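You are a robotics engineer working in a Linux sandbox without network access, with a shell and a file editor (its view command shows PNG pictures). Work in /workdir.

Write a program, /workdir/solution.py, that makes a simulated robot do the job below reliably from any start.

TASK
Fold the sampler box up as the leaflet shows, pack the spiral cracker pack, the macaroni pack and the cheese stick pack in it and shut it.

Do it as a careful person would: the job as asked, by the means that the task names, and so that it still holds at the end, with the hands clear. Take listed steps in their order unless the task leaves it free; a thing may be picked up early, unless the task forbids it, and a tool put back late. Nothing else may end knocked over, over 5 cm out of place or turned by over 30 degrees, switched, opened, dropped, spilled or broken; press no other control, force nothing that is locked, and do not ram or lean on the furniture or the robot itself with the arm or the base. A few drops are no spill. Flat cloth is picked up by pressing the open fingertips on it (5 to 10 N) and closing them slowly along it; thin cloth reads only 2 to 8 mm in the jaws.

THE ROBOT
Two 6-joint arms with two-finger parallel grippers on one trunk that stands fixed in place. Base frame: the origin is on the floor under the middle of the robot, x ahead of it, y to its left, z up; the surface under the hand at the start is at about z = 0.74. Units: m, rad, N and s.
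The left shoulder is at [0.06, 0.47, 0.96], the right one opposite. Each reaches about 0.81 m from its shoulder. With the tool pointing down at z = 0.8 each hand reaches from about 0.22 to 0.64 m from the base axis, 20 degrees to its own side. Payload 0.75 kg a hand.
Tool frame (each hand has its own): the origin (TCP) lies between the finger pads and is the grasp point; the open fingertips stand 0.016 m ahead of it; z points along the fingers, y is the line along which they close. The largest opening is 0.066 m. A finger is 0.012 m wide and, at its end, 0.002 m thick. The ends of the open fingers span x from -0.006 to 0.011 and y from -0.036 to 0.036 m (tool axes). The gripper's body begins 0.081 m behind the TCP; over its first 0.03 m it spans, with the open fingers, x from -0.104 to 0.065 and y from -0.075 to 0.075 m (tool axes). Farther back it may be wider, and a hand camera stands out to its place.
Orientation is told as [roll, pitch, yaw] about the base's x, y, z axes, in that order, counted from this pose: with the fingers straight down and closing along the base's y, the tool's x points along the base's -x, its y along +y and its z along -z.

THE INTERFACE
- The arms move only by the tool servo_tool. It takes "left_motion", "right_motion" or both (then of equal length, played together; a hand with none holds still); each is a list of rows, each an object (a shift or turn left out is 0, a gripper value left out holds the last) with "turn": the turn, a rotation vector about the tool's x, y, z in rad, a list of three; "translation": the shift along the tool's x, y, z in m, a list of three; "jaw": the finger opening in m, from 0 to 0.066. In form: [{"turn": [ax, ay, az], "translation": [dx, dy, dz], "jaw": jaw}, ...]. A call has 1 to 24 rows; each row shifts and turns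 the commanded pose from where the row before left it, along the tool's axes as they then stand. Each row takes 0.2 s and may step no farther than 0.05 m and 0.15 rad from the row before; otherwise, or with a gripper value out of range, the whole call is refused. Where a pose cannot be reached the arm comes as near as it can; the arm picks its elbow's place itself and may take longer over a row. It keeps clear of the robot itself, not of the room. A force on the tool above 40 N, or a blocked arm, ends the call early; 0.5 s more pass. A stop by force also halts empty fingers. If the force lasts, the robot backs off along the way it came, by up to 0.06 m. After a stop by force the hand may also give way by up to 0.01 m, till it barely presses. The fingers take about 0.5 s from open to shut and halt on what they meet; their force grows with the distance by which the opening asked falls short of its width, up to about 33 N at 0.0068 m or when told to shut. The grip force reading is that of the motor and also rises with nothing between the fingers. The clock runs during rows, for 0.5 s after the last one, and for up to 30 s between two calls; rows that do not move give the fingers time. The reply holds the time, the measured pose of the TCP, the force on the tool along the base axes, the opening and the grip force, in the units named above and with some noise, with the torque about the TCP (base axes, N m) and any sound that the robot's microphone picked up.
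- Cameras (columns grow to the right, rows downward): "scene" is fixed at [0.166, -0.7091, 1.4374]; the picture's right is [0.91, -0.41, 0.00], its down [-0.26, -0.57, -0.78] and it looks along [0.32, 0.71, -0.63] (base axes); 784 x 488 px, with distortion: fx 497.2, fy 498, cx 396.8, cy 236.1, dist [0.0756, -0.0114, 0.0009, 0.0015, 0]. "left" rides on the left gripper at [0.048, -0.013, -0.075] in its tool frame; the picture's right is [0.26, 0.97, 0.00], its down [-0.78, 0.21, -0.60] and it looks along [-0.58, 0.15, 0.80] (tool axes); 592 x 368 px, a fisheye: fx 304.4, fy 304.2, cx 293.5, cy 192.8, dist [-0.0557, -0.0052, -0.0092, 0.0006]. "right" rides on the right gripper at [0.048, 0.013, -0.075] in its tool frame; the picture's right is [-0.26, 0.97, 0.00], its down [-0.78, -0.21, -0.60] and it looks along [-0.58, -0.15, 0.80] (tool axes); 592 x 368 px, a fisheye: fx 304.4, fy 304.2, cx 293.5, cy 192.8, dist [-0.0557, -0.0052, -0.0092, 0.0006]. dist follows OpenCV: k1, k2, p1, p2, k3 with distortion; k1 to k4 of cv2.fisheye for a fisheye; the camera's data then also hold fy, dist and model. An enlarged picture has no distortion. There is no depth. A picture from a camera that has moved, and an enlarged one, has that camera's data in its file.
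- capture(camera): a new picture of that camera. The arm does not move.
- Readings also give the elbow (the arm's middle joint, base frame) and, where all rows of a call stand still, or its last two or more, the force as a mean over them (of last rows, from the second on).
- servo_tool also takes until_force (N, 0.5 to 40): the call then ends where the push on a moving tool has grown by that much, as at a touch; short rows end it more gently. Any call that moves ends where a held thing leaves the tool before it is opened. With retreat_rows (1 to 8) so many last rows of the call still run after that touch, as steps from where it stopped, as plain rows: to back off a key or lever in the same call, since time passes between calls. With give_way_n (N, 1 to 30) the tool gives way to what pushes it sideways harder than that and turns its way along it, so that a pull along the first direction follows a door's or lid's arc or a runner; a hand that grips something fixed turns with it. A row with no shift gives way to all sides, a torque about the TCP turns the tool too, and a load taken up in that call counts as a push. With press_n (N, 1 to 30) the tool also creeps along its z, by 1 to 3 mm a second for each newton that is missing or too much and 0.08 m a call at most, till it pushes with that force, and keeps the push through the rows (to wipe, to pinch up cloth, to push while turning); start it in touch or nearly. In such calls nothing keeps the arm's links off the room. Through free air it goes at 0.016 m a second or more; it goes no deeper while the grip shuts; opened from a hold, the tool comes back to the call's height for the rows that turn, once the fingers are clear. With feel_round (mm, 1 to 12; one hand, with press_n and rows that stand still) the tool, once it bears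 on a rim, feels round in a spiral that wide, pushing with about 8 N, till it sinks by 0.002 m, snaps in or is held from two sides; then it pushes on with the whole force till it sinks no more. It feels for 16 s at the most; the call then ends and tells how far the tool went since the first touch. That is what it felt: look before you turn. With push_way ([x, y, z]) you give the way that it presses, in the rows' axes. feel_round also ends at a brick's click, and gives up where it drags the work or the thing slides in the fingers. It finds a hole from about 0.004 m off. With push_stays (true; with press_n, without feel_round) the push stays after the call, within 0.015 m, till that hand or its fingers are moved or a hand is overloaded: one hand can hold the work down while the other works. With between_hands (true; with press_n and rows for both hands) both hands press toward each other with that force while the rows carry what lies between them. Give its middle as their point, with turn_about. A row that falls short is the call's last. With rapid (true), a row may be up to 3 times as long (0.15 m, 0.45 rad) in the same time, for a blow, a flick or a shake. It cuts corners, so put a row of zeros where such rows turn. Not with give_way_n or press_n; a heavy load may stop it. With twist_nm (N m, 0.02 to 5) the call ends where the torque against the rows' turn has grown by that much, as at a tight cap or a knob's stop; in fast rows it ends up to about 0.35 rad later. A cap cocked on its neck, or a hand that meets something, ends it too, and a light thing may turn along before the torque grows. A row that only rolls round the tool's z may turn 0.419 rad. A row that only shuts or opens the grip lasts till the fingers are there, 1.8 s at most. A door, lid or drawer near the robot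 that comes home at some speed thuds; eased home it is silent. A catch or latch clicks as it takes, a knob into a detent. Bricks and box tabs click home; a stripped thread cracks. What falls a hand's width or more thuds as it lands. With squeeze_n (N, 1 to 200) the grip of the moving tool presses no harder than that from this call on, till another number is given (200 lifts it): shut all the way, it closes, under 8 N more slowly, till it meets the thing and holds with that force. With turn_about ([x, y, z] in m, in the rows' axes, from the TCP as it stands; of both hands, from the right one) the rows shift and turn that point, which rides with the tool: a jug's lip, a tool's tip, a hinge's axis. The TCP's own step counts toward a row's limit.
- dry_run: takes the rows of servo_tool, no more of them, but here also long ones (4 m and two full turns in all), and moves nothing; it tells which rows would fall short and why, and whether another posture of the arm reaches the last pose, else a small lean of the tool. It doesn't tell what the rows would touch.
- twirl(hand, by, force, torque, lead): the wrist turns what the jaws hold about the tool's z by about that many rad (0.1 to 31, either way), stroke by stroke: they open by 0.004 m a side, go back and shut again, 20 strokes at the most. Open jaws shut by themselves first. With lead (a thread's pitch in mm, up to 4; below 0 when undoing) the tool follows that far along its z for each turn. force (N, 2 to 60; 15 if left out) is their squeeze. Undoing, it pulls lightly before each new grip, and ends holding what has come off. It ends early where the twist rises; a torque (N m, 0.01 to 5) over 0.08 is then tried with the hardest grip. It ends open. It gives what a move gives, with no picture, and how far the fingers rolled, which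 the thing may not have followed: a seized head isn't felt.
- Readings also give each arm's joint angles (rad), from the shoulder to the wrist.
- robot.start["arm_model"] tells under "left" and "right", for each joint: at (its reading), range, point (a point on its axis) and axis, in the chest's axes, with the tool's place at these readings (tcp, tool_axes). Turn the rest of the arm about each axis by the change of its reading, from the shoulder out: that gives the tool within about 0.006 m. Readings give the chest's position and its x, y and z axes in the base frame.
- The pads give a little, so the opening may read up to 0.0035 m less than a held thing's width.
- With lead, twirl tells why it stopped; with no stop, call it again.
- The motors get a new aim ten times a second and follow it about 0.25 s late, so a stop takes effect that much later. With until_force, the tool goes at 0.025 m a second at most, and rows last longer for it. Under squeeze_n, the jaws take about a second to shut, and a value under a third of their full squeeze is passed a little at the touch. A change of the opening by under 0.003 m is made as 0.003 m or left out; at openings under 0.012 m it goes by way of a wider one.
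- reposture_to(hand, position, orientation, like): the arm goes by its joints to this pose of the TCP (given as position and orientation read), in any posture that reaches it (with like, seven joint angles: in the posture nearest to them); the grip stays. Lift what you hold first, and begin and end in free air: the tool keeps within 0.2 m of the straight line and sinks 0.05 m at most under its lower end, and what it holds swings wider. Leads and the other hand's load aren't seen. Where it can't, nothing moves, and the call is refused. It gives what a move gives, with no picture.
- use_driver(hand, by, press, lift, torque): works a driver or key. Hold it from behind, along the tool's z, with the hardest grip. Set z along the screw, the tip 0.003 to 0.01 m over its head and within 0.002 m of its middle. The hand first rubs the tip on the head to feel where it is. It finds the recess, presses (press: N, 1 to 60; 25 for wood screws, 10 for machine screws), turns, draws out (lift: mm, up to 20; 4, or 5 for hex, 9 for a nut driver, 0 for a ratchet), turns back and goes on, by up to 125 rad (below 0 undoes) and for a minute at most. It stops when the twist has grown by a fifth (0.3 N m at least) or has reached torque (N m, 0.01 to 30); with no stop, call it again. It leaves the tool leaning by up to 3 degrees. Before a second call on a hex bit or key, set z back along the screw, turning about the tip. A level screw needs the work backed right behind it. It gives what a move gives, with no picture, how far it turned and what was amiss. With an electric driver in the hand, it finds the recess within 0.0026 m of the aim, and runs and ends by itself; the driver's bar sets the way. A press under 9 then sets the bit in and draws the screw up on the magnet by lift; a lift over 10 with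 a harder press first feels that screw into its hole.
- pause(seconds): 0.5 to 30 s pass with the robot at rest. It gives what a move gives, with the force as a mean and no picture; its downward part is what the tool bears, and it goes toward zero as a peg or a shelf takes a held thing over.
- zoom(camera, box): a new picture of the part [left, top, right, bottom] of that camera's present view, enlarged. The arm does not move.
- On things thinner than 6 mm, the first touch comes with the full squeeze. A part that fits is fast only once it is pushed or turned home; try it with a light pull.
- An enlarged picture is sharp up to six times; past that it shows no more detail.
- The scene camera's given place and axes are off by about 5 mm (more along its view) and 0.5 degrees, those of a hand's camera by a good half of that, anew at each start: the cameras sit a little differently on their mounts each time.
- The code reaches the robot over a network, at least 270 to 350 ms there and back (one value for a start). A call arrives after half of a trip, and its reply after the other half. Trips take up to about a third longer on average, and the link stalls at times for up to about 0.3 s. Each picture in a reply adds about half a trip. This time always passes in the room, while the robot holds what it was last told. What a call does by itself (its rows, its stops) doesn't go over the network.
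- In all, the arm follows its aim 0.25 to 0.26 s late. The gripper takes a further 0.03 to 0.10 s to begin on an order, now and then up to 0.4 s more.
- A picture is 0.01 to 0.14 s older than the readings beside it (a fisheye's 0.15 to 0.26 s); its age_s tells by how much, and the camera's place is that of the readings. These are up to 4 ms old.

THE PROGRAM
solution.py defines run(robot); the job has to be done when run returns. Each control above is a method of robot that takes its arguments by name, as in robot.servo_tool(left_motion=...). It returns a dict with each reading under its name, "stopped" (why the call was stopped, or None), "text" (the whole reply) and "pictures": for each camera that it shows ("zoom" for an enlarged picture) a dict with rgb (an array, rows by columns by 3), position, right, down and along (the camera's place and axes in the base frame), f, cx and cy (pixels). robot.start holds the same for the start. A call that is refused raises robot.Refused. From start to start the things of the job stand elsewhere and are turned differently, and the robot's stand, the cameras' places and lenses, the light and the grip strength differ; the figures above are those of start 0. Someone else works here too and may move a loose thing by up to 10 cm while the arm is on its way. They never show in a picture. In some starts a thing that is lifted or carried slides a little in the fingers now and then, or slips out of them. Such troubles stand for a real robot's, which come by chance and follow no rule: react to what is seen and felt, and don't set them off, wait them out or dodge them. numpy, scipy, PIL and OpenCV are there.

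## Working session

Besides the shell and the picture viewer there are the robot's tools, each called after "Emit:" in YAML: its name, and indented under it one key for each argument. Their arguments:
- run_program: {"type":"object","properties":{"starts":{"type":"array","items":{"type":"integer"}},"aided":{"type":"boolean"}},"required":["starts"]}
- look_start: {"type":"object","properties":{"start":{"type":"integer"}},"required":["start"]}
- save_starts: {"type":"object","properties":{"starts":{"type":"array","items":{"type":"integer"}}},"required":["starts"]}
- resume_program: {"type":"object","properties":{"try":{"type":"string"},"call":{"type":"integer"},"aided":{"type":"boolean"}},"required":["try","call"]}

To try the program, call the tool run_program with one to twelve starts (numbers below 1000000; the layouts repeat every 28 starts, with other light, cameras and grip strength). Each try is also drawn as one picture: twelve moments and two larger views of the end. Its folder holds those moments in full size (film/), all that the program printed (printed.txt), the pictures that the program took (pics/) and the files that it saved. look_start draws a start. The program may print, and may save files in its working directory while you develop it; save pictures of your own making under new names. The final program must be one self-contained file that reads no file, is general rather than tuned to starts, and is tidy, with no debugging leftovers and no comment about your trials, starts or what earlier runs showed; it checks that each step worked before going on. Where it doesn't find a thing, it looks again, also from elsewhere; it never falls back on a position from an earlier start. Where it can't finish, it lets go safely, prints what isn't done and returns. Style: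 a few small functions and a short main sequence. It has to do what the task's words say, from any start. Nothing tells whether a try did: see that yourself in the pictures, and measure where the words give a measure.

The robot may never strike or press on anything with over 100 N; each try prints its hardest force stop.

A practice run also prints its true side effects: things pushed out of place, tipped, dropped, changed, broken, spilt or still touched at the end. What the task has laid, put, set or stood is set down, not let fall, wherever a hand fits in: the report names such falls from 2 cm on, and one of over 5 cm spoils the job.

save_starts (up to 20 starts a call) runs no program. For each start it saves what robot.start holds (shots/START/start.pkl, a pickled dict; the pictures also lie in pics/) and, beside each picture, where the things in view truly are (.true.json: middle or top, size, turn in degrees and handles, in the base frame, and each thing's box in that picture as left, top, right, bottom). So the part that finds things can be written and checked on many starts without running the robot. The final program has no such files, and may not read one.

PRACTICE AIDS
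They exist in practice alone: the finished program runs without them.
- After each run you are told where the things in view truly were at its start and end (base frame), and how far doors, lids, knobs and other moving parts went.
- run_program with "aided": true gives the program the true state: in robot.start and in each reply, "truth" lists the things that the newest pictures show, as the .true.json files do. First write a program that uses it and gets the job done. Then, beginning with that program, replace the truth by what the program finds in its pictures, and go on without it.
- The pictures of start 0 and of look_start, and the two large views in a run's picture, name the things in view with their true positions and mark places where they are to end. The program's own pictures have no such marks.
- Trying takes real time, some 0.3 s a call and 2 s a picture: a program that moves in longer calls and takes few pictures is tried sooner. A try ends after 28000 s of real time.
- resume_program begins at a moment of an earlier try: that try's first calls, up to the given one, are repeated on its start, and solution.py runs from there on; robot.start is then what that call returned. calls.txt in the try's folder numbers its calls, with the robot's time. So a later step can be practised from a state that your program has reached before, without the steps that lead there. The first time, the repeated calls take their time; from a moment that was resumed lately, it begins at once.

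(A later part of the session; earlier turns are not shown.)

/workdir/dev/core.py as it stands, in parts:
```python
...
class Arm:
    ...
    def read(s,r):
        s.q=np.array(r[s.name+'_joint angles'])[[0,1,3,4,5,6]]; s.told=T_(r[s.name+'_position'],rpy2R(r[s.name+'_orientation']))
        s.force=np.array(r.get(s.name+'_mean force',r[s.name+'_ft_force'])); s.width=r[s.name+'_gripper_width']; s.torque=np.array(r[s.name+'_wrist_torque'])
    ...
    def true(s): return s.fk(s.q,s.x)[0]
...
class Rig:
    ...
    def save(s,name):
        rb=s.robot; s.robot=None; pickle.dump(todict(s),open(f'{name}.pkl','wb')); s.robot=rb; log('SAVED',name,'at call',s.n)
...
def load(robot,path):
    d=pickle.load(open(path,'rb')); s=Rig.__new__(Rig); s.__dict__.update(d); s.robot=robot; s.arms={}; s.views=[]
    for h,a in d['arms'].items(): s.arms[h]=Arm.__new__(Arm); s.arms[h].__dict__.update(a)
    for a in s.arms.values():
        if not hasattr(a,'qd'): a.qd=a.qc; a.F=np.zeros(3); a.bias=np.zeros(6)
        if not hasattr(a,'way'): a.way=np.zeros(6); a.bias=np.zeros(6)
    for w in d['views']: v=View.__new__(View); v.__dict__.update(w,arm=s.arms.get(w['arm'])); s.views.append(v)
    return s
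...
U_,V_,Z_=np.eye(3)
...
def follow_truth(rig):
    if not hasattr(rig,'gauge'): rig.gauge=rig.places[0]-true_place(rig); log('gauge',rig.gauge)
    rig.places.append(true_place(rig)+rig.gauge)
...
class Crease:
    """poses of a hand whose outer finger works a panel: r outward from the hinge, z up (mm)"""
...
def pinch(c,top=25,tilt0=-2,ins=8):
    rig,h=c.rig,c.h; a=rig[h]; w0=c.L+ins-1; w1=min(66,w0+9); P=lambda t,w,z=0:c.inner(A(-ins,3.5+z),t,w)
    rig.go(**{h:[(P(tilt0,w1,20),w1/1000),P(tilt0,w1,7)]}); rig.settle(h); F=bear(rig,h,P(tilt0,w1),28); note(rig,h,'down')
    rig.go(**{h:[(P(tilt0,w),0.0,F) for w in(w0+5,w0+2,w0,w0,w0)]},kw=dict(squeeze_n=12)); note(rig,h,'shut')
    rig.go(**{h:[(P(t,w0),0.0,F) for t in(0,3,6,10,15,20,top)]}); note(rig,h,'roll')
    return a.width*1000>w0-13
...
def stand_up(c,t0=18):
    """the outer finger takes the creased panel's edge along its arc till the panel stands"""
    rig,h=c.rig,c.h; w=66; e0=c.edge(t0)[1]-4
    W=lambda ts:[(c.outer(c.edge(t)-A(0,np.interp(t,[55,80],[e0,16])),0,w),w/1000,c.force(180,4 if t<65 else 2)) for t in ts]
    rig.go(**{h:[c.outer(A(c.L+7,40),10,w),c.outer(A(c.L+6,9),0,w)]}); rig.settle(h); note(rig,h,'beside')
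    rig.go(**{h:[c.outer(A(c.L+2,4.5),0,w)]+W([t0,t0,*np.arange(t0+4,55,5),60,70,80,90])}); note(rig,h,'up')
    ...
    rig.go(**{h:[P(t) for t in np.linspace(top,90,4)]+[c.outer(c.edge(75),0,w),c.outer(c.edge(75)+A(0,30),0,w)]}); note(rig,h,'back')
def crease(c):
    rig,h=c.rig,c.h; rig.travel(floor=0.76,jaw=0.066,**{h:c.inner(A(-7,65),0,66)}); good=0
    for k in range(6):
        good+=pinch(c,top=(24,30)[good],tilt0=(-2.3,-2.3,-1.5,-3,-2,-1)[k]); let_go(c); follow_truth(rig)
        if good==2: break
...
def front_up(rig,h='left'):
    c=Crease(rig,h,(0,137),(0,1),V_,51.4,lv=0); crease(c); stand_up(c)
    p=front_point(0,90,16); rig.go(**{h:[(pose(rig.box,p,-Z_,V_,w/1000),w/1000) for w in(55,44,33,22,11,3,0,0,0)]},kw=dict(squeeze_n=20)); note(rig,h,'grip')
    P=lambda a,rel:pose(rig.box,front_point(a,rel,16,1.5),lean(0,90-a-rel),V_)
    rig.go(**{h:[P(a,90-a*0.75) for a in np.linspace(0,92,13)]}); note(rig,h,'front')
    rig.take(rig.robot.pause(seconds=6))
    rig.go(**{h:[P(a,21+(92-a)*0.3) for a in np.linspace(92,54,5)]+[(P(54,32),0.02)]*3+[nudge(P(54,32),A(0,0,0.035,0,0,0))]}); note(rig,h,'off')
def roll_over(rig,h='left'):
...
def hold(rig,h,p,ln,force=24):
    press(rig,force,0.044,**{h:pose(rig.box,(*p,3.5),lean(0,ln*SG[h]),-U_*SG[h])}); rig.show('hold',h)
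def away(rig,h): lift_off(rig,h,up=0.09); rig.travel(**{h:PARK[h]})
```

```bash
cd /workdir; cat dev/e2.py; cat dev/b.sh dev/l.sh; cat dev/fake.py; cat dev/m.py; ls runs | tail -8
```

```text
def run(robot):
    rig=load(robot,'/workdir/runs/033_start13/ears4.pkl'); h='left'
    away(rig,h); follow_truth(rig); hold(rig,'right',(0,-50),25)
    front_up(rig); follow_truth(rig); rig.save('fup'); roll_over(rig); rig.save('front')
#!/bin/bash
cd /workdir; cat dev/core.py "$@" > solution.py
#!/bin/bash
d=$(ls -dt /workdir/runs/* | head -1); echo $d $(date +%H:%M); cat $d/log.txt | cut -c1-${1:-220} | tail -${2:-80}
# offline kinematic check: python3 dev/fake.py exp.py  (exp defines run(robot); load() is patched)
import sys,os
os.chdir('/tmp'); src=open('/workdir/dev/core.py').read()+open(sys.argv[1] if sys.argv[1][0]=='/' else '/workdir/'+sys.argv[1]).read()
G={'__name__':'sol'}; exec(compile(src,'sol','exec'),G); np=G['np']; Rig=G['Rig']; HANDS=G['HANDS']; gap=G['gap']
stat={}
def note(k,v): stat[k]=min(stat.get(k,9),v)
def play(s,rows,**kw):
    n=max(len(v) for v in rows.values())
    for i in range(n):
        for h in rows:
            a=s[h]; q,jaw=rows[h][min(i,len(rows[h])-1)]; d=gap(a.fk(q)[0],a.fk(a.qc)[0])
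            note('-dq',-np.abs(q-a.qc).max()); note('-row',-max(np.linalg.norm(d[:3])/0.05,np.linalg.norm(d[3:])/0.15))
            a.qc=q
            if jaw is not None: a.width=jaw
        for h in rows:
            a=s[h]; q=a.qc if (i<n-1 and not np.any(a.F)) else a.qd; note('lim',np.minimum(q-a.lim[:,0],a.lim[:,1]-q).min()); note('q4',q[4]); note('elbow',q[2])
            _,P,F=s.cloud(a,q,a.width); note('hands',s.apart(a,q,a.width,s[HANDS[h=='left']].qd)); note('plat',np.maximum(P[:,0]-0.18,P[:,2]-0.833).min())
            leaf=lambda P:(s.edge+0.335+0.25*np.minimum(P[:,2]-0.74,0.35)-P[:,0]).min(); note('leaf',min(leaf(P),leaf(F)-0.035)); note('body',P[:120,2].min()-0.74)
    for h in rows: s[h].q=s[h].qd; s[h].told=s[h].fk(s[h].q)[0]; s[h].force=-s[h].F*1.4
    s.n+=1; s.r['time_s']+=0.2*n+0.9
def show(s,tag,*hs):
    lim={'-dq':-0.3,'-row':-1,'lim':0.1,'q4':0.3,'elbow':0.3,'hands':0.012,'plat':0.015,'leaf':0.02,'body':0.005}
    bad={k:round(v,3) for k,v in stat.items() if v<lim[k]}; stat.clear()
    if bad or '-v' in sys.argv: print(tag.split()[0],*[f'{h[0]}{np.round(s[h].q,2)}' for h in hs],*[f'{k}={v}' for k,v in bad.items()])
class R:
    def pause(s,seconds): return None
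Rig.play=play; Rig.show=show; Rig.zoom_at=lambda *a:None; Rig.save=lambda s,n:print('--',n,round(s.r['time_s'])); Rig.take=lambda s,r:None; Rig.look=lambda *a:None
G['log']=lambda *a:print(*a) if str(a[0]).startswith(('UNR','TIGHT','#')) else None; G['follow_truth']=lambda r:None; G['FAKE']=True
G['run'](R())
#!/usr/bin/env python3
# montage of the last run's pics: m.py [-r run] [-c cols] [-w width] idx...
import sys,glob,os
from PIL import Image, ImageDraw
a=sys.argv[1:]; run=sorted(glob.glob('/workdir/runs/*'),key=os.path.getmtime)[-1]; cols=2; w=784
while a and a[0] in('-r','-c','-w'):
    k=a.pop(0); v=a.pop(0)
    if k=='-r': run=glob.glob(f'/workdir/runs/{int(v):03d}_*')[0] if v.isdigit() else v
    if k=='-c': cols=int(v)
    if k=='-w': w=int(v)
fs=sorted(glob.glob(run+'/pics/*.png'))
fs=[f for f in fs if not os.path.basename(f).startswith('000')]
if a:
    sel=[]
    for x in a:
        if ':' in x:
            i,j=x.split(':'); sel+=fs[int(i or 0):int(j) if j else None]
        else: sel.append(fs[int(x)])
    fs=sel
h=int(w*488/784); rows=(len(fs)+cols-1)//cols
W=Image.new('RGB',(w*cols,h*rows))
for i,f in enumerate(fs):
    im=Image.open(f); k=min(w/im.size[0],h/im.size[1]); im=im.resize((int(im.size[0]*k),int(im.size[1]*k)),Image.LANCZOS)
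    ImageDraw.Draw(im).text((4,4),os.path.basename(f),fill=(255,0,0)); W.paste(im,(i%cols*w,i//cols*h))
W.save('/workdir/pics/m.png'); print(run,len(fs))
028_start2
029_start0
029_start2
030_start13
031_start13
032_start13
033_start13
034_start13
```

```bash
cd /workdir; sed -n 165,262p dev/core.py
```

```text
def table_edge(views,poses):
    xs,ys=np.arange(0.1,0.95,0.002),np.arange(-0.6,0.6,0.004); X,Y=np.meshgrid(xs,ys,indexing='ij'); M=0
    for v,T in zip(views,poses):
        im=cv2.blur(v.rgb,(3,3)); lab=(np.linalg.norm(chroma(im)-v.tab,axis=2)<0.08)&(im[...,1]>45)
        M=M+sample(lab.astype(np.float32),project(v.c,T,np.c_[X.ravel(),Y.ravel(),np.full(X.size,TABLE)]).reshape(*X.shape,2)).sum(1)
    f=np.minimum(M,40); S=np.convolve(f-20,np.ones(220),'valid'); return xs[S.argmax()]
class Rig:
    def __init__(s,robot):
        s.robot=robot; st=robot.start; s.arms={h:Arm(h,st) for h in HANDS}; s.r=st; s.n=0; s.rec=[]
        s.scene=st['pictures']['scene']; s.scene_x=np.zeros(6); s.views=[]; s.places=[]
    def __getitem__(s,h): return s.arms[h]
    @property
    def box(s): return flatT(s.places[-1])
    def take(s,r):
        s.r=r; s.n+=1
        for a in s.arms.values(): a.read(r)
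    def look(s,name):
        r=s.robot.capture(camera=name); s.n+=1; s.r['truth']=r.get('truth'); return View(r['pictures'][name],s.arms.get(name))
    def cam(s,v,x=None):
        if v.arm: return v.arm.camera(v.q,v.mount,v.arm.x if x is None else x)
        return nudge(camT(v.c),s.scene_x if x is None else x)
    def add(s,v,reaches):
        v.place=len(s.places)-1; v.fit=fit_camera(v,inv(s.box)@s.cam(v),reaches); s.views.append(v); return v.fit
    def solve(s):
        parts=[s['left'].x,s['right'].x,s.scene_x,*s.places]; at=np.cumsum([0]+[len(p) for p in parts])
        W0=np.diag(np.r_[Arm.SIGMA,Arm.SIGMA,[0.007]*3,[0.007]*3,[1e3]*3*len(s.places)]**-2); x=np.concatenate(parts)
        for it in range(6):
            H=W0.copy(); g=W0@np.r_[x[:42],0*x[42:]]
            for v in s.views:
                if not v.fit: continue
                k=HANDS.index(v.arm.name) if v.arm else 2; I=np.r_[at[k]:at[k+1],at[3+v.place]:at[4+v.place]]
                err=lambda y:gap(inv(flatT(y[-3:]))@s.cam(v,y[:-3]),v.fit[0])
                e=err(x[I]); J=np.column_stack([(err(x[I]+d*1e-6)-e)/1e-6 for d in np.eye(len(I))]); v.chi=e@v.fit[1]@e
                W=v.fit[1]/(1+v.chi/(20*10**max(0,3-it))); H[np.ix_(I,I)]+=J.T@W@J; g[I]+=J.T@W@e
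            x=x-np.linalg.solve(H,g)
        for k,p in enumerate(parts): p[:]=x[at[k]:at[k+1]]
        s.cov=inv(H)
    def refit(s):
        for v in s.views: v.fit=fit_camera(v,inv(flatT(s.places[v.place]))@s.cam(v),(4,3,2),sig=(0.003,0.015))
        s.solve()
    # ---- motion
    def plan(s,a,way,step,rstep):
        """joint rows (motor angles) along straight lines through true tip poses"""
        q=a.qd; U=a.fk(q,a.x)[0]@T_([0,0,TIP]); F0=a.F; out=[]
        for w in way:
            T,jaw,F=(w,None,0) if isinstance(w,np.ndarray) else (*w,0)[:3]; d=gap(T,U); F=A(0,0,-F) if np.isscalar(F) else F
            n=int(max(1,np.ceil(np.linalg.norm(d[:3])/step),np.ceil(np.linalg.norm(d[3:])/rstep),np.ceil(np.linalg.norm(F-F0)/10)))
            for i in range(1,n+1):
                V=nudge(U,d*i/n); q,e=a.ik(V@T_([0,0,-TIP]),q,a.x); _,ax,pt=a.fk(q,a.x)
                out.append((q+a.bias+np.cross(ax,V[:3,3]-pt)@(F0+(F-F0)*i/n)/STIFF,jaw))
                if e>1e-3 and i==n: log('UNREACHABLE',a.name,T[:3,3],round(e,4),np.round(q,2))
            U=T; F0=F
        a.qd=q; a.F=F0
        return out
    def play(s,rows,**kw):
        for h in rows:
            R=[(s[h].qc,None)]
            for q,jaw in rows[h]: R+=[(p,jaw) for p in s.joint_rows(s[h],R[-1][0],q)]
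            rows[h]=R[1:]
        n=max(len(v) for v in rows.values())
        for h in rows: rows[h]=rows[h]+[rows[h][-1]]*(n-len(rows[h]))
        for k in range(0,n,24):
            arg={}; before={h:s[h].qc for h in rows}
            for h in rows:
                a=s[h]; m=[]
                for q,jaw in rows[h][k:k+24]:
                    a.way=np.clip(a.way+(q-a.qc)/0.002,-1,1); T=a.fk(q+STICK*a.way)[0]; D=inv(a.cmd)@T; row={'translation':D[:3,3].tolist(),'turn':R2rv(D[:3,:3]).tolist()}
                    if jaw is not None: row['jaw']=float(jaw)
                    m.append(row); a.cmd=T; a.qc=q
                arg[h+'_motion']=m
            s.take(s.robot.servo_tool(**arg,**kw))
            s.rec.append({h:(before[h],[q for q,_ in rows[h][k:k+24]],s[h].q,s[h].force,s[h].torque) for h in rows})
            odd=[l for l in s.r['text'].split('\n') if not l.startswith(('left_','right_','chest','time_s','left joints','right joints','stops so far'))]
            if odd: log('TEXT',odd)
            if s.r['stopped'] or 'short' in s.r['text']:
                for h in(HANDS if s.r['stopped'] else rows): s[h].sync()
                break
    def cloud(s,a,q,w=0.066):
        T,_,pt=a.fk(q,a.x); T=T@T_([0,0,TIP]); return T,app(T,hand_points(w)),pt[2]+(pt[4]-pt[2])*np.linspace(0,1,8)[:,None]
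    def apart(s,a,q,w,qb):
        b=s[HANDS[a.name=='left']]; T,P,F=s.cloud(a,q,w); U,Q,G=s.cloud(b,qb,b.width)
        return min(hand_distance(T,w,Q),hand_distance(U,b.width,P),hand_distance(T,w,G)-0.035,hand_distance(U,b.width,F)-0.035,np.linalg.norm(F[:,None]-G,axis=2).min()-0.07)
    def clearance(s,a,q,floor=TABLE,w=0.066):
        _,P,F=s.cloud(a,q,w); leaf=lambda P:(s.edge+0.325+0.3*np.minimum(P[:,2]-TABLE,0.35)-P[:,0]).min()
        return min(P[:,2].min()-floor,leaf(P),leaf(F)-0.04,np.maximum(P[:,0]-0.185,P[:,2]-0.84).min(),s.apart(a,q,w,s[HANDS[a.name=='left']].q)-0.008)
    def posture(s,a,T):
        """motor angles for a tip pose, with the wrist unflipped"""
        best=None
        for roll in(0,-2,2):
            q,e=a.ik(T@T_([0,0,-TIP]),np.r_[0.7,0.6,1.4,0,0.9,roll],a.x)
            if best is None or e+(q[4]<0)*0.01<best[1]-1e-4: best=q,e+(q[4]<0)*0.01
            if best[1]<1e-3: break
        return best
    def joint_rows(s,a,q0,q1):
        n=1
        while True:
            Q=[q0+(q1-q0)*i/n for i in range(n+1)]; T=[a.fk(q)[0] for q in Q]; d=np.array([gap(U,V) for U,V in zip(T,T[1:])])
            k=max(np.linalg.norm(d[:,:3],axis=1).max()/0.032,np.linalg.norm(d[:,3:],axis=1).max()/0.115,np.abs(q1-q0).max()/n/0.2)
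```

```bash
cd /workdir; cat runs/034_start13/log.txt | cut -c1-230; ls runs/034_start13 runs/034_start13/film; cat shots/13/*scene*.true.json 2>/dev/null | head -c 1500; ls shots/13 shots/13/pics
```

```text
166 hold t=390 | r [  1.9 -51.4   2.4] c[-16  -9 -26] F[ 2  1 25] | F.backear=91 F.frontear=88 F.side=77 N.backear=56 N.frontear=90 N.side=78 ([0.403, 0.05, 0.741], -178.0) 
172 down w=0.0658 g=0.1 [  1.2 129.9   2.7] [  1.  195.7   0.1] [ 1  1 29] F.backear=91 F.frontear=88 F.side=77 N.backear=56 N.frontear=90 N.side=78 ([0.403, 0.05], -178.0) 
173 shut w=0.0572 g=9.6 [  1.3 129.6   2.5] [  1.  186.7   0.2] [-4  5 26] F.backear=91 F.frontear=88 F.side=77 N.backear=56 N.frontear=90 N.side=78 walltop=1 ([0.403, 0.05], -178.0) 
174 roll w=0.0559 g=9.8 [  1.2 129.8   3.3] [  0.9 180.8  26.1] [-5  4 26] inner=16 F.backear=91 F.frontear=88 F.side=77 N.backear=56 N.frontear=90 N.side=78 walltop=15 ([0.403, 0.05], -178.0) 
175 open w=0.0647 g=0.1 [  3.8 127.8  23.5] [  3.4 187.1  49.5] [ 1 -2 -4] F.backear=91 F.frontear=88 F.side=77 N.backear=56 N.frontear=90 N.side=78 ([0.403, 0.05], -178.0) 
180 down w=0.0647 g=0.1 [  0.5 129.8   2.6] [  0.4 194.5  -0. ] [-1  1 26] F.backear=91 F.frontear=88 F.side=77 N.backear=56 N.frontear=90 N.side=77 walltop=1 ([0.403, 0.05], -178.0) 
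181 shut w=0.0569 g=9.5 [  0.9 130.1   2.7] [  0.5 187.    0.5] [-5  5 28] F.backear=91 F.frontear=88 F.side=77 N.backear=56 N.frontear=90 N.side=77 walltop=1 ([0.403, 0.05], -178.0) 
182 roll w=0.0543 g=7.1 [ -0.2 130.9   3.1] [ -0.5 177.7  30.6] [-6  5 27] inner=22 F.backear=91 F.frontear=88 F.side=77 N.backear=56 N.frontear=90 N.side=77 walltop=16 ([0.403, 0.05], -178.0) 
183 open w=0.0637 g=0.0 [  3.6 132.9  20.4] [  2.9 187.7  52.8] [ 5 -4 -4] inner=5 F.backear=91 F.frontear=88 F.side=77 N.backear=56 N.frontear=90 N.side=77 walltop=1 ([0.403, 0.05], -178.0) 
187 beside w=0.0637 g=0.0 [  0.2 130.8   9.1] [ -0.1 194.5   9.2] [ 1 -1 -1] inner=5 F.backear=91 F.frontear=88 F.side=77 N.backear=56 N.frontear=90 N.side=77 walltop=1 ([0.403, 0.05], -178.0) 
188 up w=0.0637 g=0.1 [ 1.1 71.2 38.3] [  1.1 134.9  38.2] [-4  4  1] inner=6 F.backear=91 F.frontear=88 F.side=77 N.backear=56 N.frontear=89 N.side=77 walltop=2 ([0.403, 0.05], -178.0) 
189 grip w=0.0 g=21.6 [  0.9 140.2  38.8] [  0.9 140.2  38.8] [ 4 -4 -3] inner=6 F.backear=91 F.frontear=88 F.side=77 N.backear=56 N.frontear=89 N.side=77 walltop=2 ([0.403, 0.05], -178.0) 
190 front w=0.0 g=21.0 [ 4.  66.  89.2] [ 4.  66.  89.2] [-5  8  0] inner=6 F.backear=91 F.frontear=88 F.side=77 N.backear=56 N.frontear=89 N.side=77 walltop=2 ([0.403, 0.05], -178.0) 
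192 off w=0.02 g=0.1 [  1.5 107.4 115.9] [  1.3 127.4 114.7] [-1  0 -3] inner=6 F.backear=91 F.frontear=88 F.side=77 N.backear=56 N.frontear=89 N.side=77 walltop=2 ([0.403, 0.05], -178.0) 
SAVED fup at call 192
193 outside w=0.0559 g=0.0 [ -0.6 133.9  77.1] [ -0.8 184.5  53.4] [ 1 -2  2] inner=6 F.backear=91 F.frontear=88 F.side=77 N.backear=56 N.frontear=89 N.side=77 walltop=2 ([0.403, 0.05], -178.0) 
194 lean w=0.0559 g=0.0 [ 1.9 57.  71.9] [  1.6 107.9  48.8] [-4  4  1] inner=6 F.backear=91 F.frontear=88 F.side=77 N.backear=56 N.frontear=89 N.side=77 walltop=2 ([0.403, 0.05], -178.0) 
195 over w=0.04 g=0.0 [ 1.1 49.2 41.5] [ 1.  86.4 26.7] [-3  3  1] inner=6 F.backear=91 F.frontear=88 F.side=77 N.backear=56 N.frontear=89 N.side=77 walltop=2 ([0.403, 0.05], -178.0) 
197 down w=0.02 g=0.1 [ 2.7 64.5 18.4] [ 2.5 84.5 16.7] [-4  4  1] inner=6 F.backear=91 F.frontear=88 F.side=77 N.backear=56 N.frontear=89 N.side=77 walltop=2 ([0.403, 0.05], -178.0) 
198 squeeze w=0.0 g=25.0 [ 3.6 79.5 15.9] [ 3.6 79.5 15.9] [-4  5  1] inner=6 F.backear=91 F.frontear=88 F.side=77 N.backear=56 N.frontear=89 N.side=77 walltop=2 ([0.403, 0.05], -178.0) 
200 off w=0.0299 g=0.1 [ 3.9 65.4 92.1] [ 3.7 95.3 92.4] [ 0  0 -4] inner=6 F.backear=91 F.frontear=88 F.side=77 N.backear=56 N.frontear=89 N.side=77 walltop=2 ([0.403, 0.05], -178.0) 
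SAVED front at call 200
runs/034_start13:
calls.txt
film
film.png
front.pkl
fup.pkl
log.txt
pics
printed.txt
solution.py

runs/034_start13/film:
00_223s.png
01_240s.png
02_254s.png
03_289s.png
04_306s.png
05_322s.png
06_341s.png
07_362s.png
08_384s.png
09_428s.png
10_451s.png
11_458s.png
shots/13:
pics
start.pkl

shots/13/pics:
000_left.json
000_left.png
000_left.true.json
000_right.json
000_right.png
000_right.true.json
000_scene.json
000_scene.png
000_scene.true.json
```

```bash
cd /workdir; sed -n 148,164p dev/core.py; python3 - <<'E'
import json
t=json.load(open('/workdir/shots/13/pics/000_scene.true.json'))
t=t if isinstance(t,list) else t.get('things',t)
for x in t: print({k:v for k,v in x.items() if k!='box'})
E
```

```text
        res=lambda x:((project(v.c,nudge(T,x),Q)-q)*n).sum(1)
        for it in range(5):
            r=res(x); J=np.column_stack([(res(x+e*1e-5)-r)/1e-5 for e in np.eye(6)]); sc=max(0.4,reach/5*0.7**it)
            w=1/(1+(r/sc)**2)**2/sc**2; H=J.T@(J*w[:,None]); x=x-np.linalg.solve(H+W0,J.T@(w*r)+W0@x)
    good=(np.abs(r)<0.8).sum()
    return (nudge(T,x),inv(inv(H/3+W0/100)+np.diag([2e-4]*3+[1e-3]*3)**2),good) if good>=25 and good>0.6*len(r) else None
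def hand_boxes(w):
    """boxes (low corner, high corner) that hold the hand, in the tip's frame"""
    B=[((-0.022,-0.075,-0.125),(0.022,0.075,-0.091)),((0.02,-0.03,-0.112),(0.066,0.03,-0.08)),((-0.108,-0.025,-0.16),(0,0.025,-0.107)),((-0.032,-0.03,-0.23),(0.032,0.03,-0.125))]
    for d in(0.01,0.03,0.05,0.07,0.09):
        x,y=min(0.005+0.27*d,0.025),w/2+min(0.002+0.4*d,0.026); B.append(((-x,-y,-d),(x,y,min(0,0.02-d))))
    return np.array(B)
GRID=np.array([(i,j,k) for i in(0,0.5,1) for j in(0,0.25,0.5,0.75,1) for k in(0,1)])
def hand_points(w):
    B=hand_boxes(w); return (B[:,None,0]+GRID*(B[:,1]-B[:,0])[:,None]).reshape(-1,3)
def hand_distance(T,w,P):
    B=hand_boxes(w); P=app(inv(T),P)[:,None]; return np.linalg.norm(np.maximum(0,np.maximum(B[:,0]-P,P-B[:,1])),axis=2).min()
{'name': 'sampler box', 'centre': [0.411, 0.001, 0.741], 'size': [0.173, 0.163, 0.003], 'yaw': -179.0, 'tilt': 0, 'foot_top_z': [0.74, 0.743]}
{'name': 'spiral cracker pack', 'centre': [0.624, 0.186, 0.754], 'size': [0.038, 0.105, 0.028], 'yaw': 34.0, 'tilt': 0, 'foot_top_z': [0.74, 0.768]}
{'name': 'sampler box inside', 'top': [0.411, -0.001, 0.743], 'size': [0.146, 0.126], 'yaw': -179.0}
{'name': 'macaroni pack', 'centre': [0.476, 0.299, 0.754], 'size': [0.038, 0.105, 0.028], 'yaw': 73.0, 'tilt': 0, 'foot_top_z': [0.74, 0.768]}
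{'name': 'cheese stick pack', 'centre': [0.37, -0.385, 0.754], 'size': [0.038, 0.105, 0.028], 'yaw': -119.0, 'tilt': 0, 'foot_top_z': [0.74, 0.768]}
{'name': 'sampler box right back ear', 'centre': [0.301, -0.107, 0.741], 'handles': [[0.305, -0.129, 0.741]], 'moves': 'turns', 'axis': [-1.0, -0.01, 0.0], 'pivot': [0.3, -0.079, 0.741], 'now': 0.0, 'shut_open': [90.0, 0.0]}
{'name': 'sampler box back wall', 'centre': [0.413, -0.106, 0.741], 'moves': 'turns', 'axis': [-1.0, -0.01, 0.0], 'pivot': [0.412, -0.081, 0.741], 'now': -0.0, 'shut_open': [90.0, 0.0]}
{'name': 'sampler box right side', 'centre': [0.299, -0.001, 0.741], 'moves': 'turns', 'axis': [-0.01, 1.0, 0.0], 'pivot': [0.325, 0.0, 0.741], 'now': 0.0, 'shut_open': [90.0, 0.0]}
{'name': 'sampler box right lid wing', 'centre': [0.312, -0.213, 0.741], 'handles': [[0.297, -0.225, 0.741]], 'moves': 'turns', 'axis': [-0.01, 1.0, 0.0], 'pivot': [0.332, -0.209, 0.741], 'now': 0.0, 'shut_open': [90.0, 0.0]}
{'name': 'sampler box lid', 'centre': [0.414, -0.208, 0.741], 'moves': 'turns', 'axis': [-1.0, -0.01, 0.0], 'pivot': [0.413, -0.132, 0.741], 'now': 0.0, 'shut_open': [90.0, 0.0]}
{'name': 'sampler box right front ear', 'centre': [0.298, 0.107, 0.741], 'handles': [[0.302, 0.13, 0.741]], 'moves': 'turns', 'axis': [1.0, 0.01, 0.0], 'pivot': [0.297, 0.078, 0.741], 'now': -0.0, 'shut_open': [90.0, 0.0]}
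{'name': 'sampler box inner wall', 'centre': [0.409, 0.166, 0.741], 'handles': [[0.409, 0.183, 0.741]], 'moves': 'turns', 'axis': [1.0, 0.01, 0.0], 'pivot': [0.409, 0.14, 0.741], 'now': -0.0, 'shut_open': [90.0, 0.0]}
{'name': 'sampler box wall top', 'centre': [0.409, 0.137, 0.741], 'moves': 'turns', 'axis': [1.0, 0.01, 0.0], 'pivot': [0.41, 0.134, 0.741], 'now': -0.0, 'shut_open': [90.0, 0.0]}
{'name': 'sampler box front wall', 'centre': [0.41, 0.108, 0.741], 'moves': 'turns', 'axis': [1.0, 0.01, 0.0], 'pivot': [0.41, 0.083, 0.741], 'now': -0.0, 'shut_open': [90.0, 0.0]}
{'name': 'sampler box left back ear', 'centre': [0.525, -0.104, 0.741], 'handles': [[0.515, -0.126, 0.741]], 'moves': 'turns', 'axis': [-1.0, -0.01, 0.0], 'pivot': [0.525, -0.076, 0.741], 'now': 0.0, 'shut_open': [90.0, 0.0]}
{'name': 'sampler box leaflet', 'centre': [0.641, -0.124, 0.89], 'size': [0.42, 0.095, 0.3], 'yaw': -90.0, 'tilt': 0, 'foot_top_z': [0.74, 1.04]}
```

```bash
cd /workdir; python3 - <<'E'
s=open('dev/core.py').read()
s=s.replace("def crease(c):","def crease(c,tops=(24,30)):").replace("top=(24,30)[good]","top=tops[good]")
s=s.replace("for t in(0,3,6,10,15,20,top)]","for t in(0,3,6,10,15,*np.arange(20,top-2,6),top)]")
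s=s.replace("c=Crease(rig,h,(0,137),(0,1),V_,51.4,lv=0); crease(c); stand_up(c)","c=Crease(rig,h,(0,137),(0,1),V_,51.4,lv=0); crease(c,(36,48)); rig.save('fcr'); stand_up(c)")
open('dev/core.py','w').write(s)
E
cat > dev/e2.py <<'E'
def run(robot):
    rig=load(robot,'/workdir/runs/033_start13/ears4.pkl'); h='left'
    away(rig,h); follow_truth(rig); hold(rig,'right',(0,-112),25)
    front_up(rig); follow_truth(rig); rig.save('fup'); roll_over(rig); rig.save('front')
E
python3 dev/fake.py dev/e2.py; dev/b.sh dev/e2.py
```

```text
-- fcr 456
-- fup 472
-- front 484
```

Emit:
resume_program:
  try: "runs/033_start13"
  call: 158
  aided: true

```text
start 13: the program ran to its end; ended at 456 s after 37 calls; force stops 2, the hardest at 40 N; side effects: sampler inner is still touched; picture: runs/035_start13/film.png
truly, at the start (base frame, m): sampler box middle [0.411, 0.001, 0.741], turned -179.0 degrees; spiral cracker pack middle [0.624, 0.186, 0.754], turned 34.0 degrees; sampler box inside top [0.411, -0.001, 0.743], turned -179.0 degrees; macaroni pack middle [0.476, 0.299, 0.754], turned 73.0 degrees; cheese stick pack middle [0.37, -0.385, 0.754], turned -119.0 degrees; sampler box right back ear middle [0.301, -0.107, 0.741], turned to 0.0 degrees (shut 90.0, open 0.0); sampler box back wall middle [0.413, -0.106, 0.741], turned to -0.0 degrees (shut 90.0, open 0.0); sampler box right side middle [0.299, -0.001, 0.741], turned to 0.0 degrees (shut 90.0, open 0.0); sampler box right lid wing middle [0.312, -0.213, 0.741], turned to 0.0 degrees (shut 90.0, open 0.0); sampler box lid middle [0.414, -0.208, 0.741], turned to 0.0 degrees (shut 90.0, open 0.0); sampler box right front ear middle [0.298, 0.107, 0.741], turned to -0.0 degrees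 (shut 90.0, open 0.0); sampler box inner wall middle [0.409, 0.166, 0.741], turned to -0.0 degrees (shut 90.0, open 0.0); sampler box wall top middle [0.409, 0.137, 0.741], turned to -0.0 degrees (shut 90.0, open 0.0); sampler box front wall middle [0.41, 0.108, 0.741], turned to -0.0 degrees (shut 90.0, open 0.0); sampler box left back ear middle [0.525, -0.104, 0.741], turned to 0.0 degrees (shut 90.0, open 0.0); sampler box leaflet middle [0.641, -0.124, 0.89], turned -90.0 degrees
truly, at the end (base frame, m): sampler box middle [0.4, 0.03, 0.741], turned 180.0 degrees; spiral cracker pack middle [0.624, 0.186, 0.754], turned 34.0 degrees; sampler box inside top [0.4, 0.028, 0.743], turned 180.0 degrees; macaroni pack middle [0.476, 0.299, 0.754], turned 73.0 degrees; cheese stick pack middle [0.37, -0.385, 0.754], turned -119.0 degrees; sampler box back wall middle [0.399, -0.077, 0.742], turned to 0.0 degrees (shut 90.0, open 0.0); sampler box wall top middle [0.401, 0.109, 0.796], turned to 14.9 degrees (shut 90.0, open 0.0); sampler box inner wall middle [0.401, 0.083, 0.803], turned to 62.9 degrees (shut 90.0, open 0.0); sampler box front wall middle [0.401, 0.111, 0.767], turned to 92.1 degrees (shut 90.0, open 0.0); sampler box left back ear middle [0.462, -0.049, 0.772], turned to 89.6 degrees (shut 90.0, open 0.0); sampler box right back ear middle [0.336, -0.048, 0.772], turned to 89.3 degrees (shut 90.0, open 0.0); sampler box left front ear middle [0.463, 0.102, 0.772], turned to 101.0 degrees (shut 90.0, open 0.0); sampler box right front ear middle [0.338, 0.104, 0.772], turned to 100.1 degrees (shut 90.0, open 0.0); sampler box lid middle [0.399, -0.179, 0.742], turned to -0.0 degrees (shut 90.0, open 0.0); sampler box left side middle [0.491, 0.029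, 0.767], turned to 80.0 degrees (shut 90.0, open 0.0); sampler box right side middle [0.309, 0.031, 0.767], turned to 79.2 degrees (shut 90.0, open 0.0)
truly, parts that move: sampler box right back ear turns from 90 (shut) to 0 (open) degrees: 0 at the start, 0 to 90.3 on the way, 89.3 at the end; sampler box back wall turns from 90 (shut) to 0 (open) degrees: -0 at the start, -0.1 to 2.1 on the way, 0 at the end; sampler box right side turns from 90 (shut) to 0 (open) degrees: 0 at the start, 0 to 79.9 on the way, 79.2 at the end; sampler box right lid wing turns from 90 (shut) to 0 (open) degrees: 0 at the start, 0 to 0.3 on the way, 0.2 at the end; sampler box lid turns from 90 (shut) to 0 (open) degrees: 0 at the start, 0 to 0.4 on the way, -0 at the end; sampler box right front ear turns from 90 (shut) to 0 (open) degrees: -0 at the start, -0 to 120.5 on the way, 100.1 at the end; sampler box inner wall turns from 90 (shut) to 0 (open) degrees: -0 at the start, -0 to 71.9 on the way, 62.9 at the end; sampler box wall top turns from 90 (shut) to 0 (open) degrees: -0 at the start, -0 to 22.3 on the way, 14.9 at the end
```

```bash
cd /workdir; dev/l.sh 230 | sed -e 's/F.backear/Fb/;s/N.backear/Nb/;s/F.frontear/Ff/;s/N.frontear/Nf/;s/F.side/F/;s/N.side/N/'
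```

```text
/workdir/runs/035_start13 18:19
164 hold t=387 | r [  -0.4 -113.5    1.6] c[-14  -7 -23] F[-1  0 23] | Fb=91 Ff=88 F=80 Nb=90 Nf=90 N=78 ([0.394, 0.05, 0.742], -179.0) 
170 down w=0.0658 g=0.0 [  3.2 128.4   3.1] [  3.3 194.2   0.2] [ 5 -3 28] Fb=91 Ff=88 Nb=90 Nf=90 ([0.394, 0.05], -179.0) 
171 shut w=0.0585 g=10.0 [  3.  129.    2.6] [  2.7 187.5   0.4] [-3  4 24] Fb=91 Ff=88 Nb=90 Nf=90 walltop=1 ([0.394, 0.05], -179.0) 
172 roll w=0.0515 g=7.6 [  2.5 134.    3.6] [  2.1 175.3  34.4] [-5  6 24] inner=30 Fb=91 Ff=88 Nb=90 Nf=90 walltop=14 ([0.394, 0.05], -179.0) 
173 open w=0.066 g=0.1 [  5.7 132.5  20.9] [  5.5 185.4  60.4] [ 2 -3 -2] inner=10 Fb=91 Ff=88 Nb=90 Nf=90 walltop=2 ([0.394, 0.05], -179.0) 
176 down w=0.0658 g=0.0 [ -1.  129.9   3.1] [ -0.9 195.7   0.3] [ 0  0 31] inner=10 Fb=90 Ff=88 Nb=90 Nf=90 walltop=2 ([0.394, 0.05], -179.0) 
177 shut w=0.0562 g=9.6 [ -1.7 130.6   2.3] [ -1.9 186.8   0.3] [-6  5 28] inner=10 Fb=90 Ff=88 Nb=90 Nf=90 walltop=2 ([0.394, 0.05], -179.0) 
178 roll w=0.0481 g=9.9 [ -1.8 134.3   3.5] [ -1.5 165.8  39.8] [-8  6 25] inner=62 Fb=90 Ff=88 Nb=90 Nf=90 walltop=5 ([0.394, 0.05], -179.0) 
179 open w=0.0658 g=0.1 [  1.1 133.5  17.3] [  1.9 176.1  67.4] [ 5 -6 -4] inner=29 Fb=90 Ff=88 Nb=90 Nf=90 walltop=3 ([0.394, 0.05], -179.0) 
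SAVED fcr at call 179
180 beside w=0.0658 g=0.0 [  0.9 128.7   9.4] [  1.  194.5   9.4] [ 4 -4 -3] inner=29 Fb=90 Ff=88 Nb=90 Nf=90 walltop=3 ([0.394, 0.05], -179.0) 
181 up w=0.066 g=0.5 [ 2.9 78.3 35.6] [  2.4 144.3  36. ] [-6  8  2] front=7 inner=62 Fb=90 Ff=88 Nb=90 Nf=90 walltop=13 ([0.394, 0.05], -179.0) 
182 grip w=0.0052 g=4.9 [  3.3 141.   37.6] [  3.3 146.2  37.7] [ 5 -3 -2] front=8 inner=59 Fb=90 Ff=88 Nb=90 Nf=90 walltop=11 ([0.394, 0.05], -179.0) 
183 front w=0.0021 g=19.5 [ 2.9 69.5 86.9] [ 2.9 71.4 87.7] [-8 11  0] back=2 front=88 inner=24 Fb=90 Ff=89 F=79 Nb=90 Nf=90 N=78 walltop=2 ([0.394, 0.05], -179.0) 
185 off w=0.02 g=0.0 [  2.4 108.1 116.6] [  2.4 128.  115.3] [-1  0 -3] front=50 inner=31 Fb=90 Ff=90 Nb=90 Nf=90 walltop=1 ([0.395, 0.05], -179.0) 
SAVED fup at call 185
188 outside w=0.0562 g=0.0 [ -0.5 134.3  76.4] [ -0.6 185.3  52.9] [-3  1 -2] front=50 inner=31 Fb=90 Ff=90 Nb=90 Nf=90 walltop=1 ([0.395, 0.05], -179.0) 
189 lean w=0.0559 g=0.2 [ 4.4 57.3 74.7] [  4.5 108.1  51.4] [-5  4  4] front=91 inner=51 Fb=90 Ff=92 F=79 Nb=90 Nf=92 walltop=9 ([0.395, 0.05], -179.0) 
190 over w=0.04 g=0.8 [ 8.2 44.5 60. ] [ 8.3 81.2 44.1] [-10  11  21] front=94 inner=72 Fb=90 Ff=109 F=79 Nb=90 Nf=107 N=78 walltop=16 ([0.395, 0.05], -179.0) 
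TEXT ['stopped in row 5 (left hand): the force on the tool passed its limit at 40 N (the readings are from after the stop); the commanded pose is now the measured one']
192 down w=0.0434 g=0.0 [15.2 43.1 63.2] [15.  84.6 50.7] [ 3 -1  2] front=93 inner=72 Fb=90 Ff=106 F=79 Nb=90 Nf=105 N=79 walltop=11 ([0.4, 0.047], 180.0) 
193 squeeze w=0.0 g=25.3 [17.5 56.8 60.2] [17.5 56.8 60.2] [-5  6 37] front=95 inner=63 Fb=90 Ff=121 F=78 Nb=90 Nf=120 N=78 walltop=22 ([0.401, 0.036], 180.0) 
TEXT ['stopped in row 1 (left hand): the force on the tool passed its limit at 40 N (the readings are from after the stop); the commanded pose is now the measured one']
195 off w=0.007 g=0.2 [16.7 49.5 61.5] [16.7 56.5 60.9] [ 0 -1  8] front=92 inner=71 Fb=90 Ff=110 F=80 Nb=89 Nf=110 N=80 walltop=17 ([0.4, 0.031], 180.0) 
SAVED front at call 195
```

```bash
cd /workdir; cut -c1-200 runs/032_start13/log.txt | grep -E "top|back|up|SAVED|hold"; cat runs/032_start13/solution.py | tail -12; cat runs/033_start13/solution.py | tail -9; cut -c1-200 runs/033_start13/log.txt | grep -E "turned|off"
```

```text
61 hold t=117 | r [  0.1 -56.2   2.3] c[-14  -9 -24] F[ 2  3 24] |  ([0.398, 0.05, 0.741], 180.0) 
76 open w=0.0658 g=0.1 [140.   52.8  37.9] [79.6 52.1 11.8] [ 3 -2 -9] back=4 F.backear=3 F.side=10 N.backear=4 ([0.394, 0.052], -178.0) 
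79 down w=0.0655 g=0.1 [145.9  45.9   1.3] [80.4 45.8  2.7] [ 2  0 21] F.side=10 N.backear=1 ([0.394, 0.052], -178.0) 
80 shut w=0.0536 g=9.9 [134.7  46.8   0.9] [81.1 46.6  2.6] [ 2 -1 16] F.side=10 N.backear=1 ([0.394, 0.052], -178.0) 
81 roll w=0.0471 g=9.5 [126.8  45.7  28.1] [85.9 45.1  4.7] [ 8 -7 10] F.side=42 N.backear=1 ([0.394, 0.052], -178.0) 
82 open w=0.0658 g=0.0 [135.4  50.2  50.4] [78.  49.2 18.1] [ 1  0 -3] F.side=16 N.backear=1 ([0.394, 0.052], -178.0) 
83 beside w=0.0658 g=0.0 [144.9  45.3   9.8] [79.1 45.3  9.4] [-8  5  2] F.side=16 N.backear=1 ([0.394, 0.052], -178.0) 
84 half w=0.066 g=0.4 [121.1  45.2  26.7] [55.1 44.9 26.5] [11 -6 -2] F.side=46 N.backear=1 ([0.394, 0.052], -178.0) 
85 top w=0.066 g=0.3 [60.1 45.  27.3] [-5.8 44.7 31. ] [ 8 -4  5] F.backear=-2 F.side=135 N.backear=1 ([0.394, 0.052], -178.0) 
87 back w=0.0658 g=0.1 [102.1  46.   78.3] [36.3 45.8 78.3] [ 0  0 -4] F.backear=-1 F.frontear=-1 F.side=80 N.backear=1 ([0.394, 0.052], -178.0) 
87 x t=174 | l [69.3 45.8 78.3] c[2 1 6] F[ 0  0 -4] | r [ -1.1 -57.6   1.5] c[-11 -10 -24] F[-1  0 24] | F.backear=-1 F.frontear=-1 F.side=80 N.backear=1 ([0.394, 0.052, 0.741], -178.0) 
94 down w=0.0658 g=0.1 [-76.7  42.3   3.4] [-142.4   42.9    0.1] [ 0 -5 25] F.backear=-1 F.side=80 N.backear=1 ([0.394, 0.052], -178.0) 
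95 shut w=0.0655 g=9.5 [-76.2  42.8   3.1] [-141.7   43.7    0.2] [-5  4 25] F.backear=-1 F.side=80 N.backear=1 ([0.394, 0.052], -178.0) 
96 roll w=0.059 g=7.6 [-77.8  43.    3.8] [-131.7   43.9   27.7] [-6  4 25] F.backear=-1 F.side=80 N.backear=1 N.side=31 ([0.394, 0.052], -178.0) 
97 open w=0.066 g=0.2 [-72.2  42.   20.9] [-132.7   42.9   47.4] [-2  0 -4] F.backear=-1 F.side=80 N.backear=1 N.side=10 ([0.394, 0.052], -178.0) 
102 down w=0.0658 g=0.1 [-79.6  46.2   2.8] [-145.3   46.9   -0.2] [-3  4 22] F.backear=-1 F.side=80 N.backear=1 N.side=10 ([0.394, 0.052], -178.0) 
103 shut w=0.0629 g=9.4 [-79.6  46.3   2.5] [-142.5   47.3    0.1] [-8  9 26] F.backear=-1 F.side=80 N.backear=1 N.side=10 ([0.394, 0.052], -178.0) 
104 roll w=0.0512 g=8.2 [-84.   46.3   3.8] [-128.    46.8   29.9] [-8  8 23] F.backear=-1 F.side=80 N.backear=1 N.side=45 ([0.394, 0.052], -178.0) 
105 open w=0.066 g=0.0 [-76.5  45.7  17.6] [-133.4   46.6   51. ] [ 3 -3 -3] F.backear=-1 F.side=80 N.backear=1 N.side=19 ([0.394, 0.051], -178.0) 
109 beside w=0.066 g=0.0 [-80.   44.3   8.2] [-146.    44.7    8.5] [ 2 -3 -2] F.backear=-1 F.side=80 N.backear=1 N.side=19 ([0.394, 0.051], -178.0) 
110 half w=0.066 g=0.0 [-57.   41.8  28.5] [-123.    42.9   28.5] [-5 -1 -4] F.backear=-1 F.side=80 N.backear=1 N.side=47 ([0.394, 0.051], -178.0) 
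111 top w=0.066 g=0.4 [ 1.8 40.5 32.7] [-64.1  41.5  28.8] [-14  12  18] F.backear=-1 F.frontear=-1 F.side=80 N.backear=-8 N.side=132 ([0.394, 0.051], -179.0) 
113 back w=0.066 g=0.1 [-36.4  44.   80. ] [-102.4   43.9   80.1] [ 0  1 -3] F.backear=-1 F.side=80 N.side=78 ([0.395, 0.051], -179.0) 
113 x t=225 | l [-70.7  43.6  80. ] c[-1  0  2] F[ 0  1 -3] | r [  0.  -57.2   2.6] c[-13  -9 -25] F[ 0  0 24] | F.backear=-1 F.side=80 N.side=78 ([0.395, 0.051, 0.741], -179.0) 
SAVED sides at call 113
115 beside t=230 | l [108.4 113.9  24.3] c[1 0 4] F[0 0 1] | F.backear=-1 F.frontear=1 F.side=80 N.side=78 ([0.395, 0.051, 0.741], -179.0) 
120 in t=246 | l [-83.8  44.5  26.6] c[1 0 1] F[ 2 -3 -2] | inner=1 F.side=80 N.backear=-1 N.side=108 ([0.406, 0.043, 0.741], 180.0) 
121 off t=247 | l [-70.6  37.6  79.2] c[0 2 2] F[-1  1 -3] | inner=1 F.side=80 N.backear=-1 N.side=79 ([0.406, 0.043, 0.741], 180.0) 
SAVED ears at call 122
    rig.go(**{h:[(T,0.03)]*2+[nudge(T,A(0,0,0.08,0,0,0))]}); g('off')
def hold(rig,h,p,ln,force=24):
    press(rig,force,0.066,**{h:pose(rig.box,(*p,3.5),lean(0,ln*SG[h]),-U_*SG[h])}); rig.show('hold',h)
def away(rig,h): lift_off(rig,h,up=0.09); rig.travel(**{h:PARK[h]})
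def run(robot):
    rig=load(robot,'/workdir/runs/018_start13/s1.pkl'); h='left'
    lift_off(rig,'right'); follow_truth(rig); hold(rig,'right',(0,-55),20)
    for sg in(1,-1):
        raise_panel(Crease(rig,h,(86.5*sg,45),(sg,0),-U_,51.5),147,7); follow_truth(rig); rig.show('x',h,'right')
    rig.save('sides')
    for su in(1,-1): ear(rig,h,su,1); follow_truth(rig)
    rig.zoom_at(app(rig.box,A(0,0,0.03)),0.25); rig.save('ears')
def away(rig,h): lift_off(rig,h,up=0.09); rig.travel(**{h:PARK[h]})
def run(robot):
    rig=load(robot,'/workdir/runs/032_start13/sides.pkl'); h='left'
    lift_off(rig,'right'); follow_truth(rig); hold(rig,'right',(0,-150),15)
    for su in(1,-1): ear(rig,h,su,1); follow_truth(rig)
    rig.zoom_at(app(rig.box,A(0,0,0.03)),0.25); rig.save('ears')
    away(rig,'right'); hold(rig,'left',(0,150),15)
    for su in(1,-1): ear(rig,'right',su,-1); follow_truth(rig)
    away(rig,'right'); rig.zoom_at(app(rig.box,A(0,0,0.03)),0.25); rig.save('ears4')
125 turned w=0.0031 g=17.9 [66.4 40.6 27.3] [63.6 42.1 26.9] [-9  7 -1] back=-5 front=1 F.backear=-1 F.frontear=152 F.side=91 lid=4 ([0.395, 0.051], -179.0) 
127 off w=0.02 g=0.0 [44.  63.9 79.8] [43.7 83.7 77.3] [-1  0 -3] back=-1 F.backear=-1 F.frontear=90 F.side=80 lid=1 ([0.395, 0.051], -179.0) 
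132 turned w=0.0021 g=17.8 [-69.   40.1  31. ] [-67.2  41.1  30.9] [0 2 4] back=-2 F.backear=-1 F.frontear=90 lid=2 N.frontear=152 N.side=92 ([0.394, 0.051], -178.0) 
134 off w=0.02 g=0.0 [-48.9  63.8  83.1] [-48.1  83.6  80.5] [ 0  0 -3] back=-1 F.backear=-1 F.frontear=90 lid=1 N.frontear=90 N.side=78 ([0.394, 0.051], -178.0) 
146 turned w=0.0029 g=19.5 [ 65.9 -44.8  28.4] [ 68.5 -43.4  28.8] [-10 -13   4] front=-3 inner=1 F.backear=153 F.frontear=88 F.side=92 N.frontear=90 N.side=78 ([0.393, 0.05], -179.0) 
148 off w=0.02 g=0.0 [ 44.1 -86.7  75. ] [ 44.4 -66.8  77.3] [ 0  0 -3] front=-2 inner=1 F.backear=91 F.frontear=88 F.side=80 N.frontear=90 N.side=78 ([0.394, 0.05], -179.0) 
153 turned w=0.0029 g=18.5 [-68.5 -38.   32.2] [-71.1 -36.7  32.3] [-1 -2  2] back=1 front=-4 inner=2 F.backear=91 F.frontear=88 F.side=80 N.backear=152 N.frontear=90 N.side=86 walltop=1 ([0.394, 0.05
155 off w=0.02 g=0.0 [-48.7 -86.9  77.8] [-49.6 -67.1  80.1] [ 0  1 -3] front=-2 inner=1 F.backear=91 F.frontear=88 N.backear=90 N.frontear=90 N.side=78 ([0.394, 0.05], -179.0) 
```

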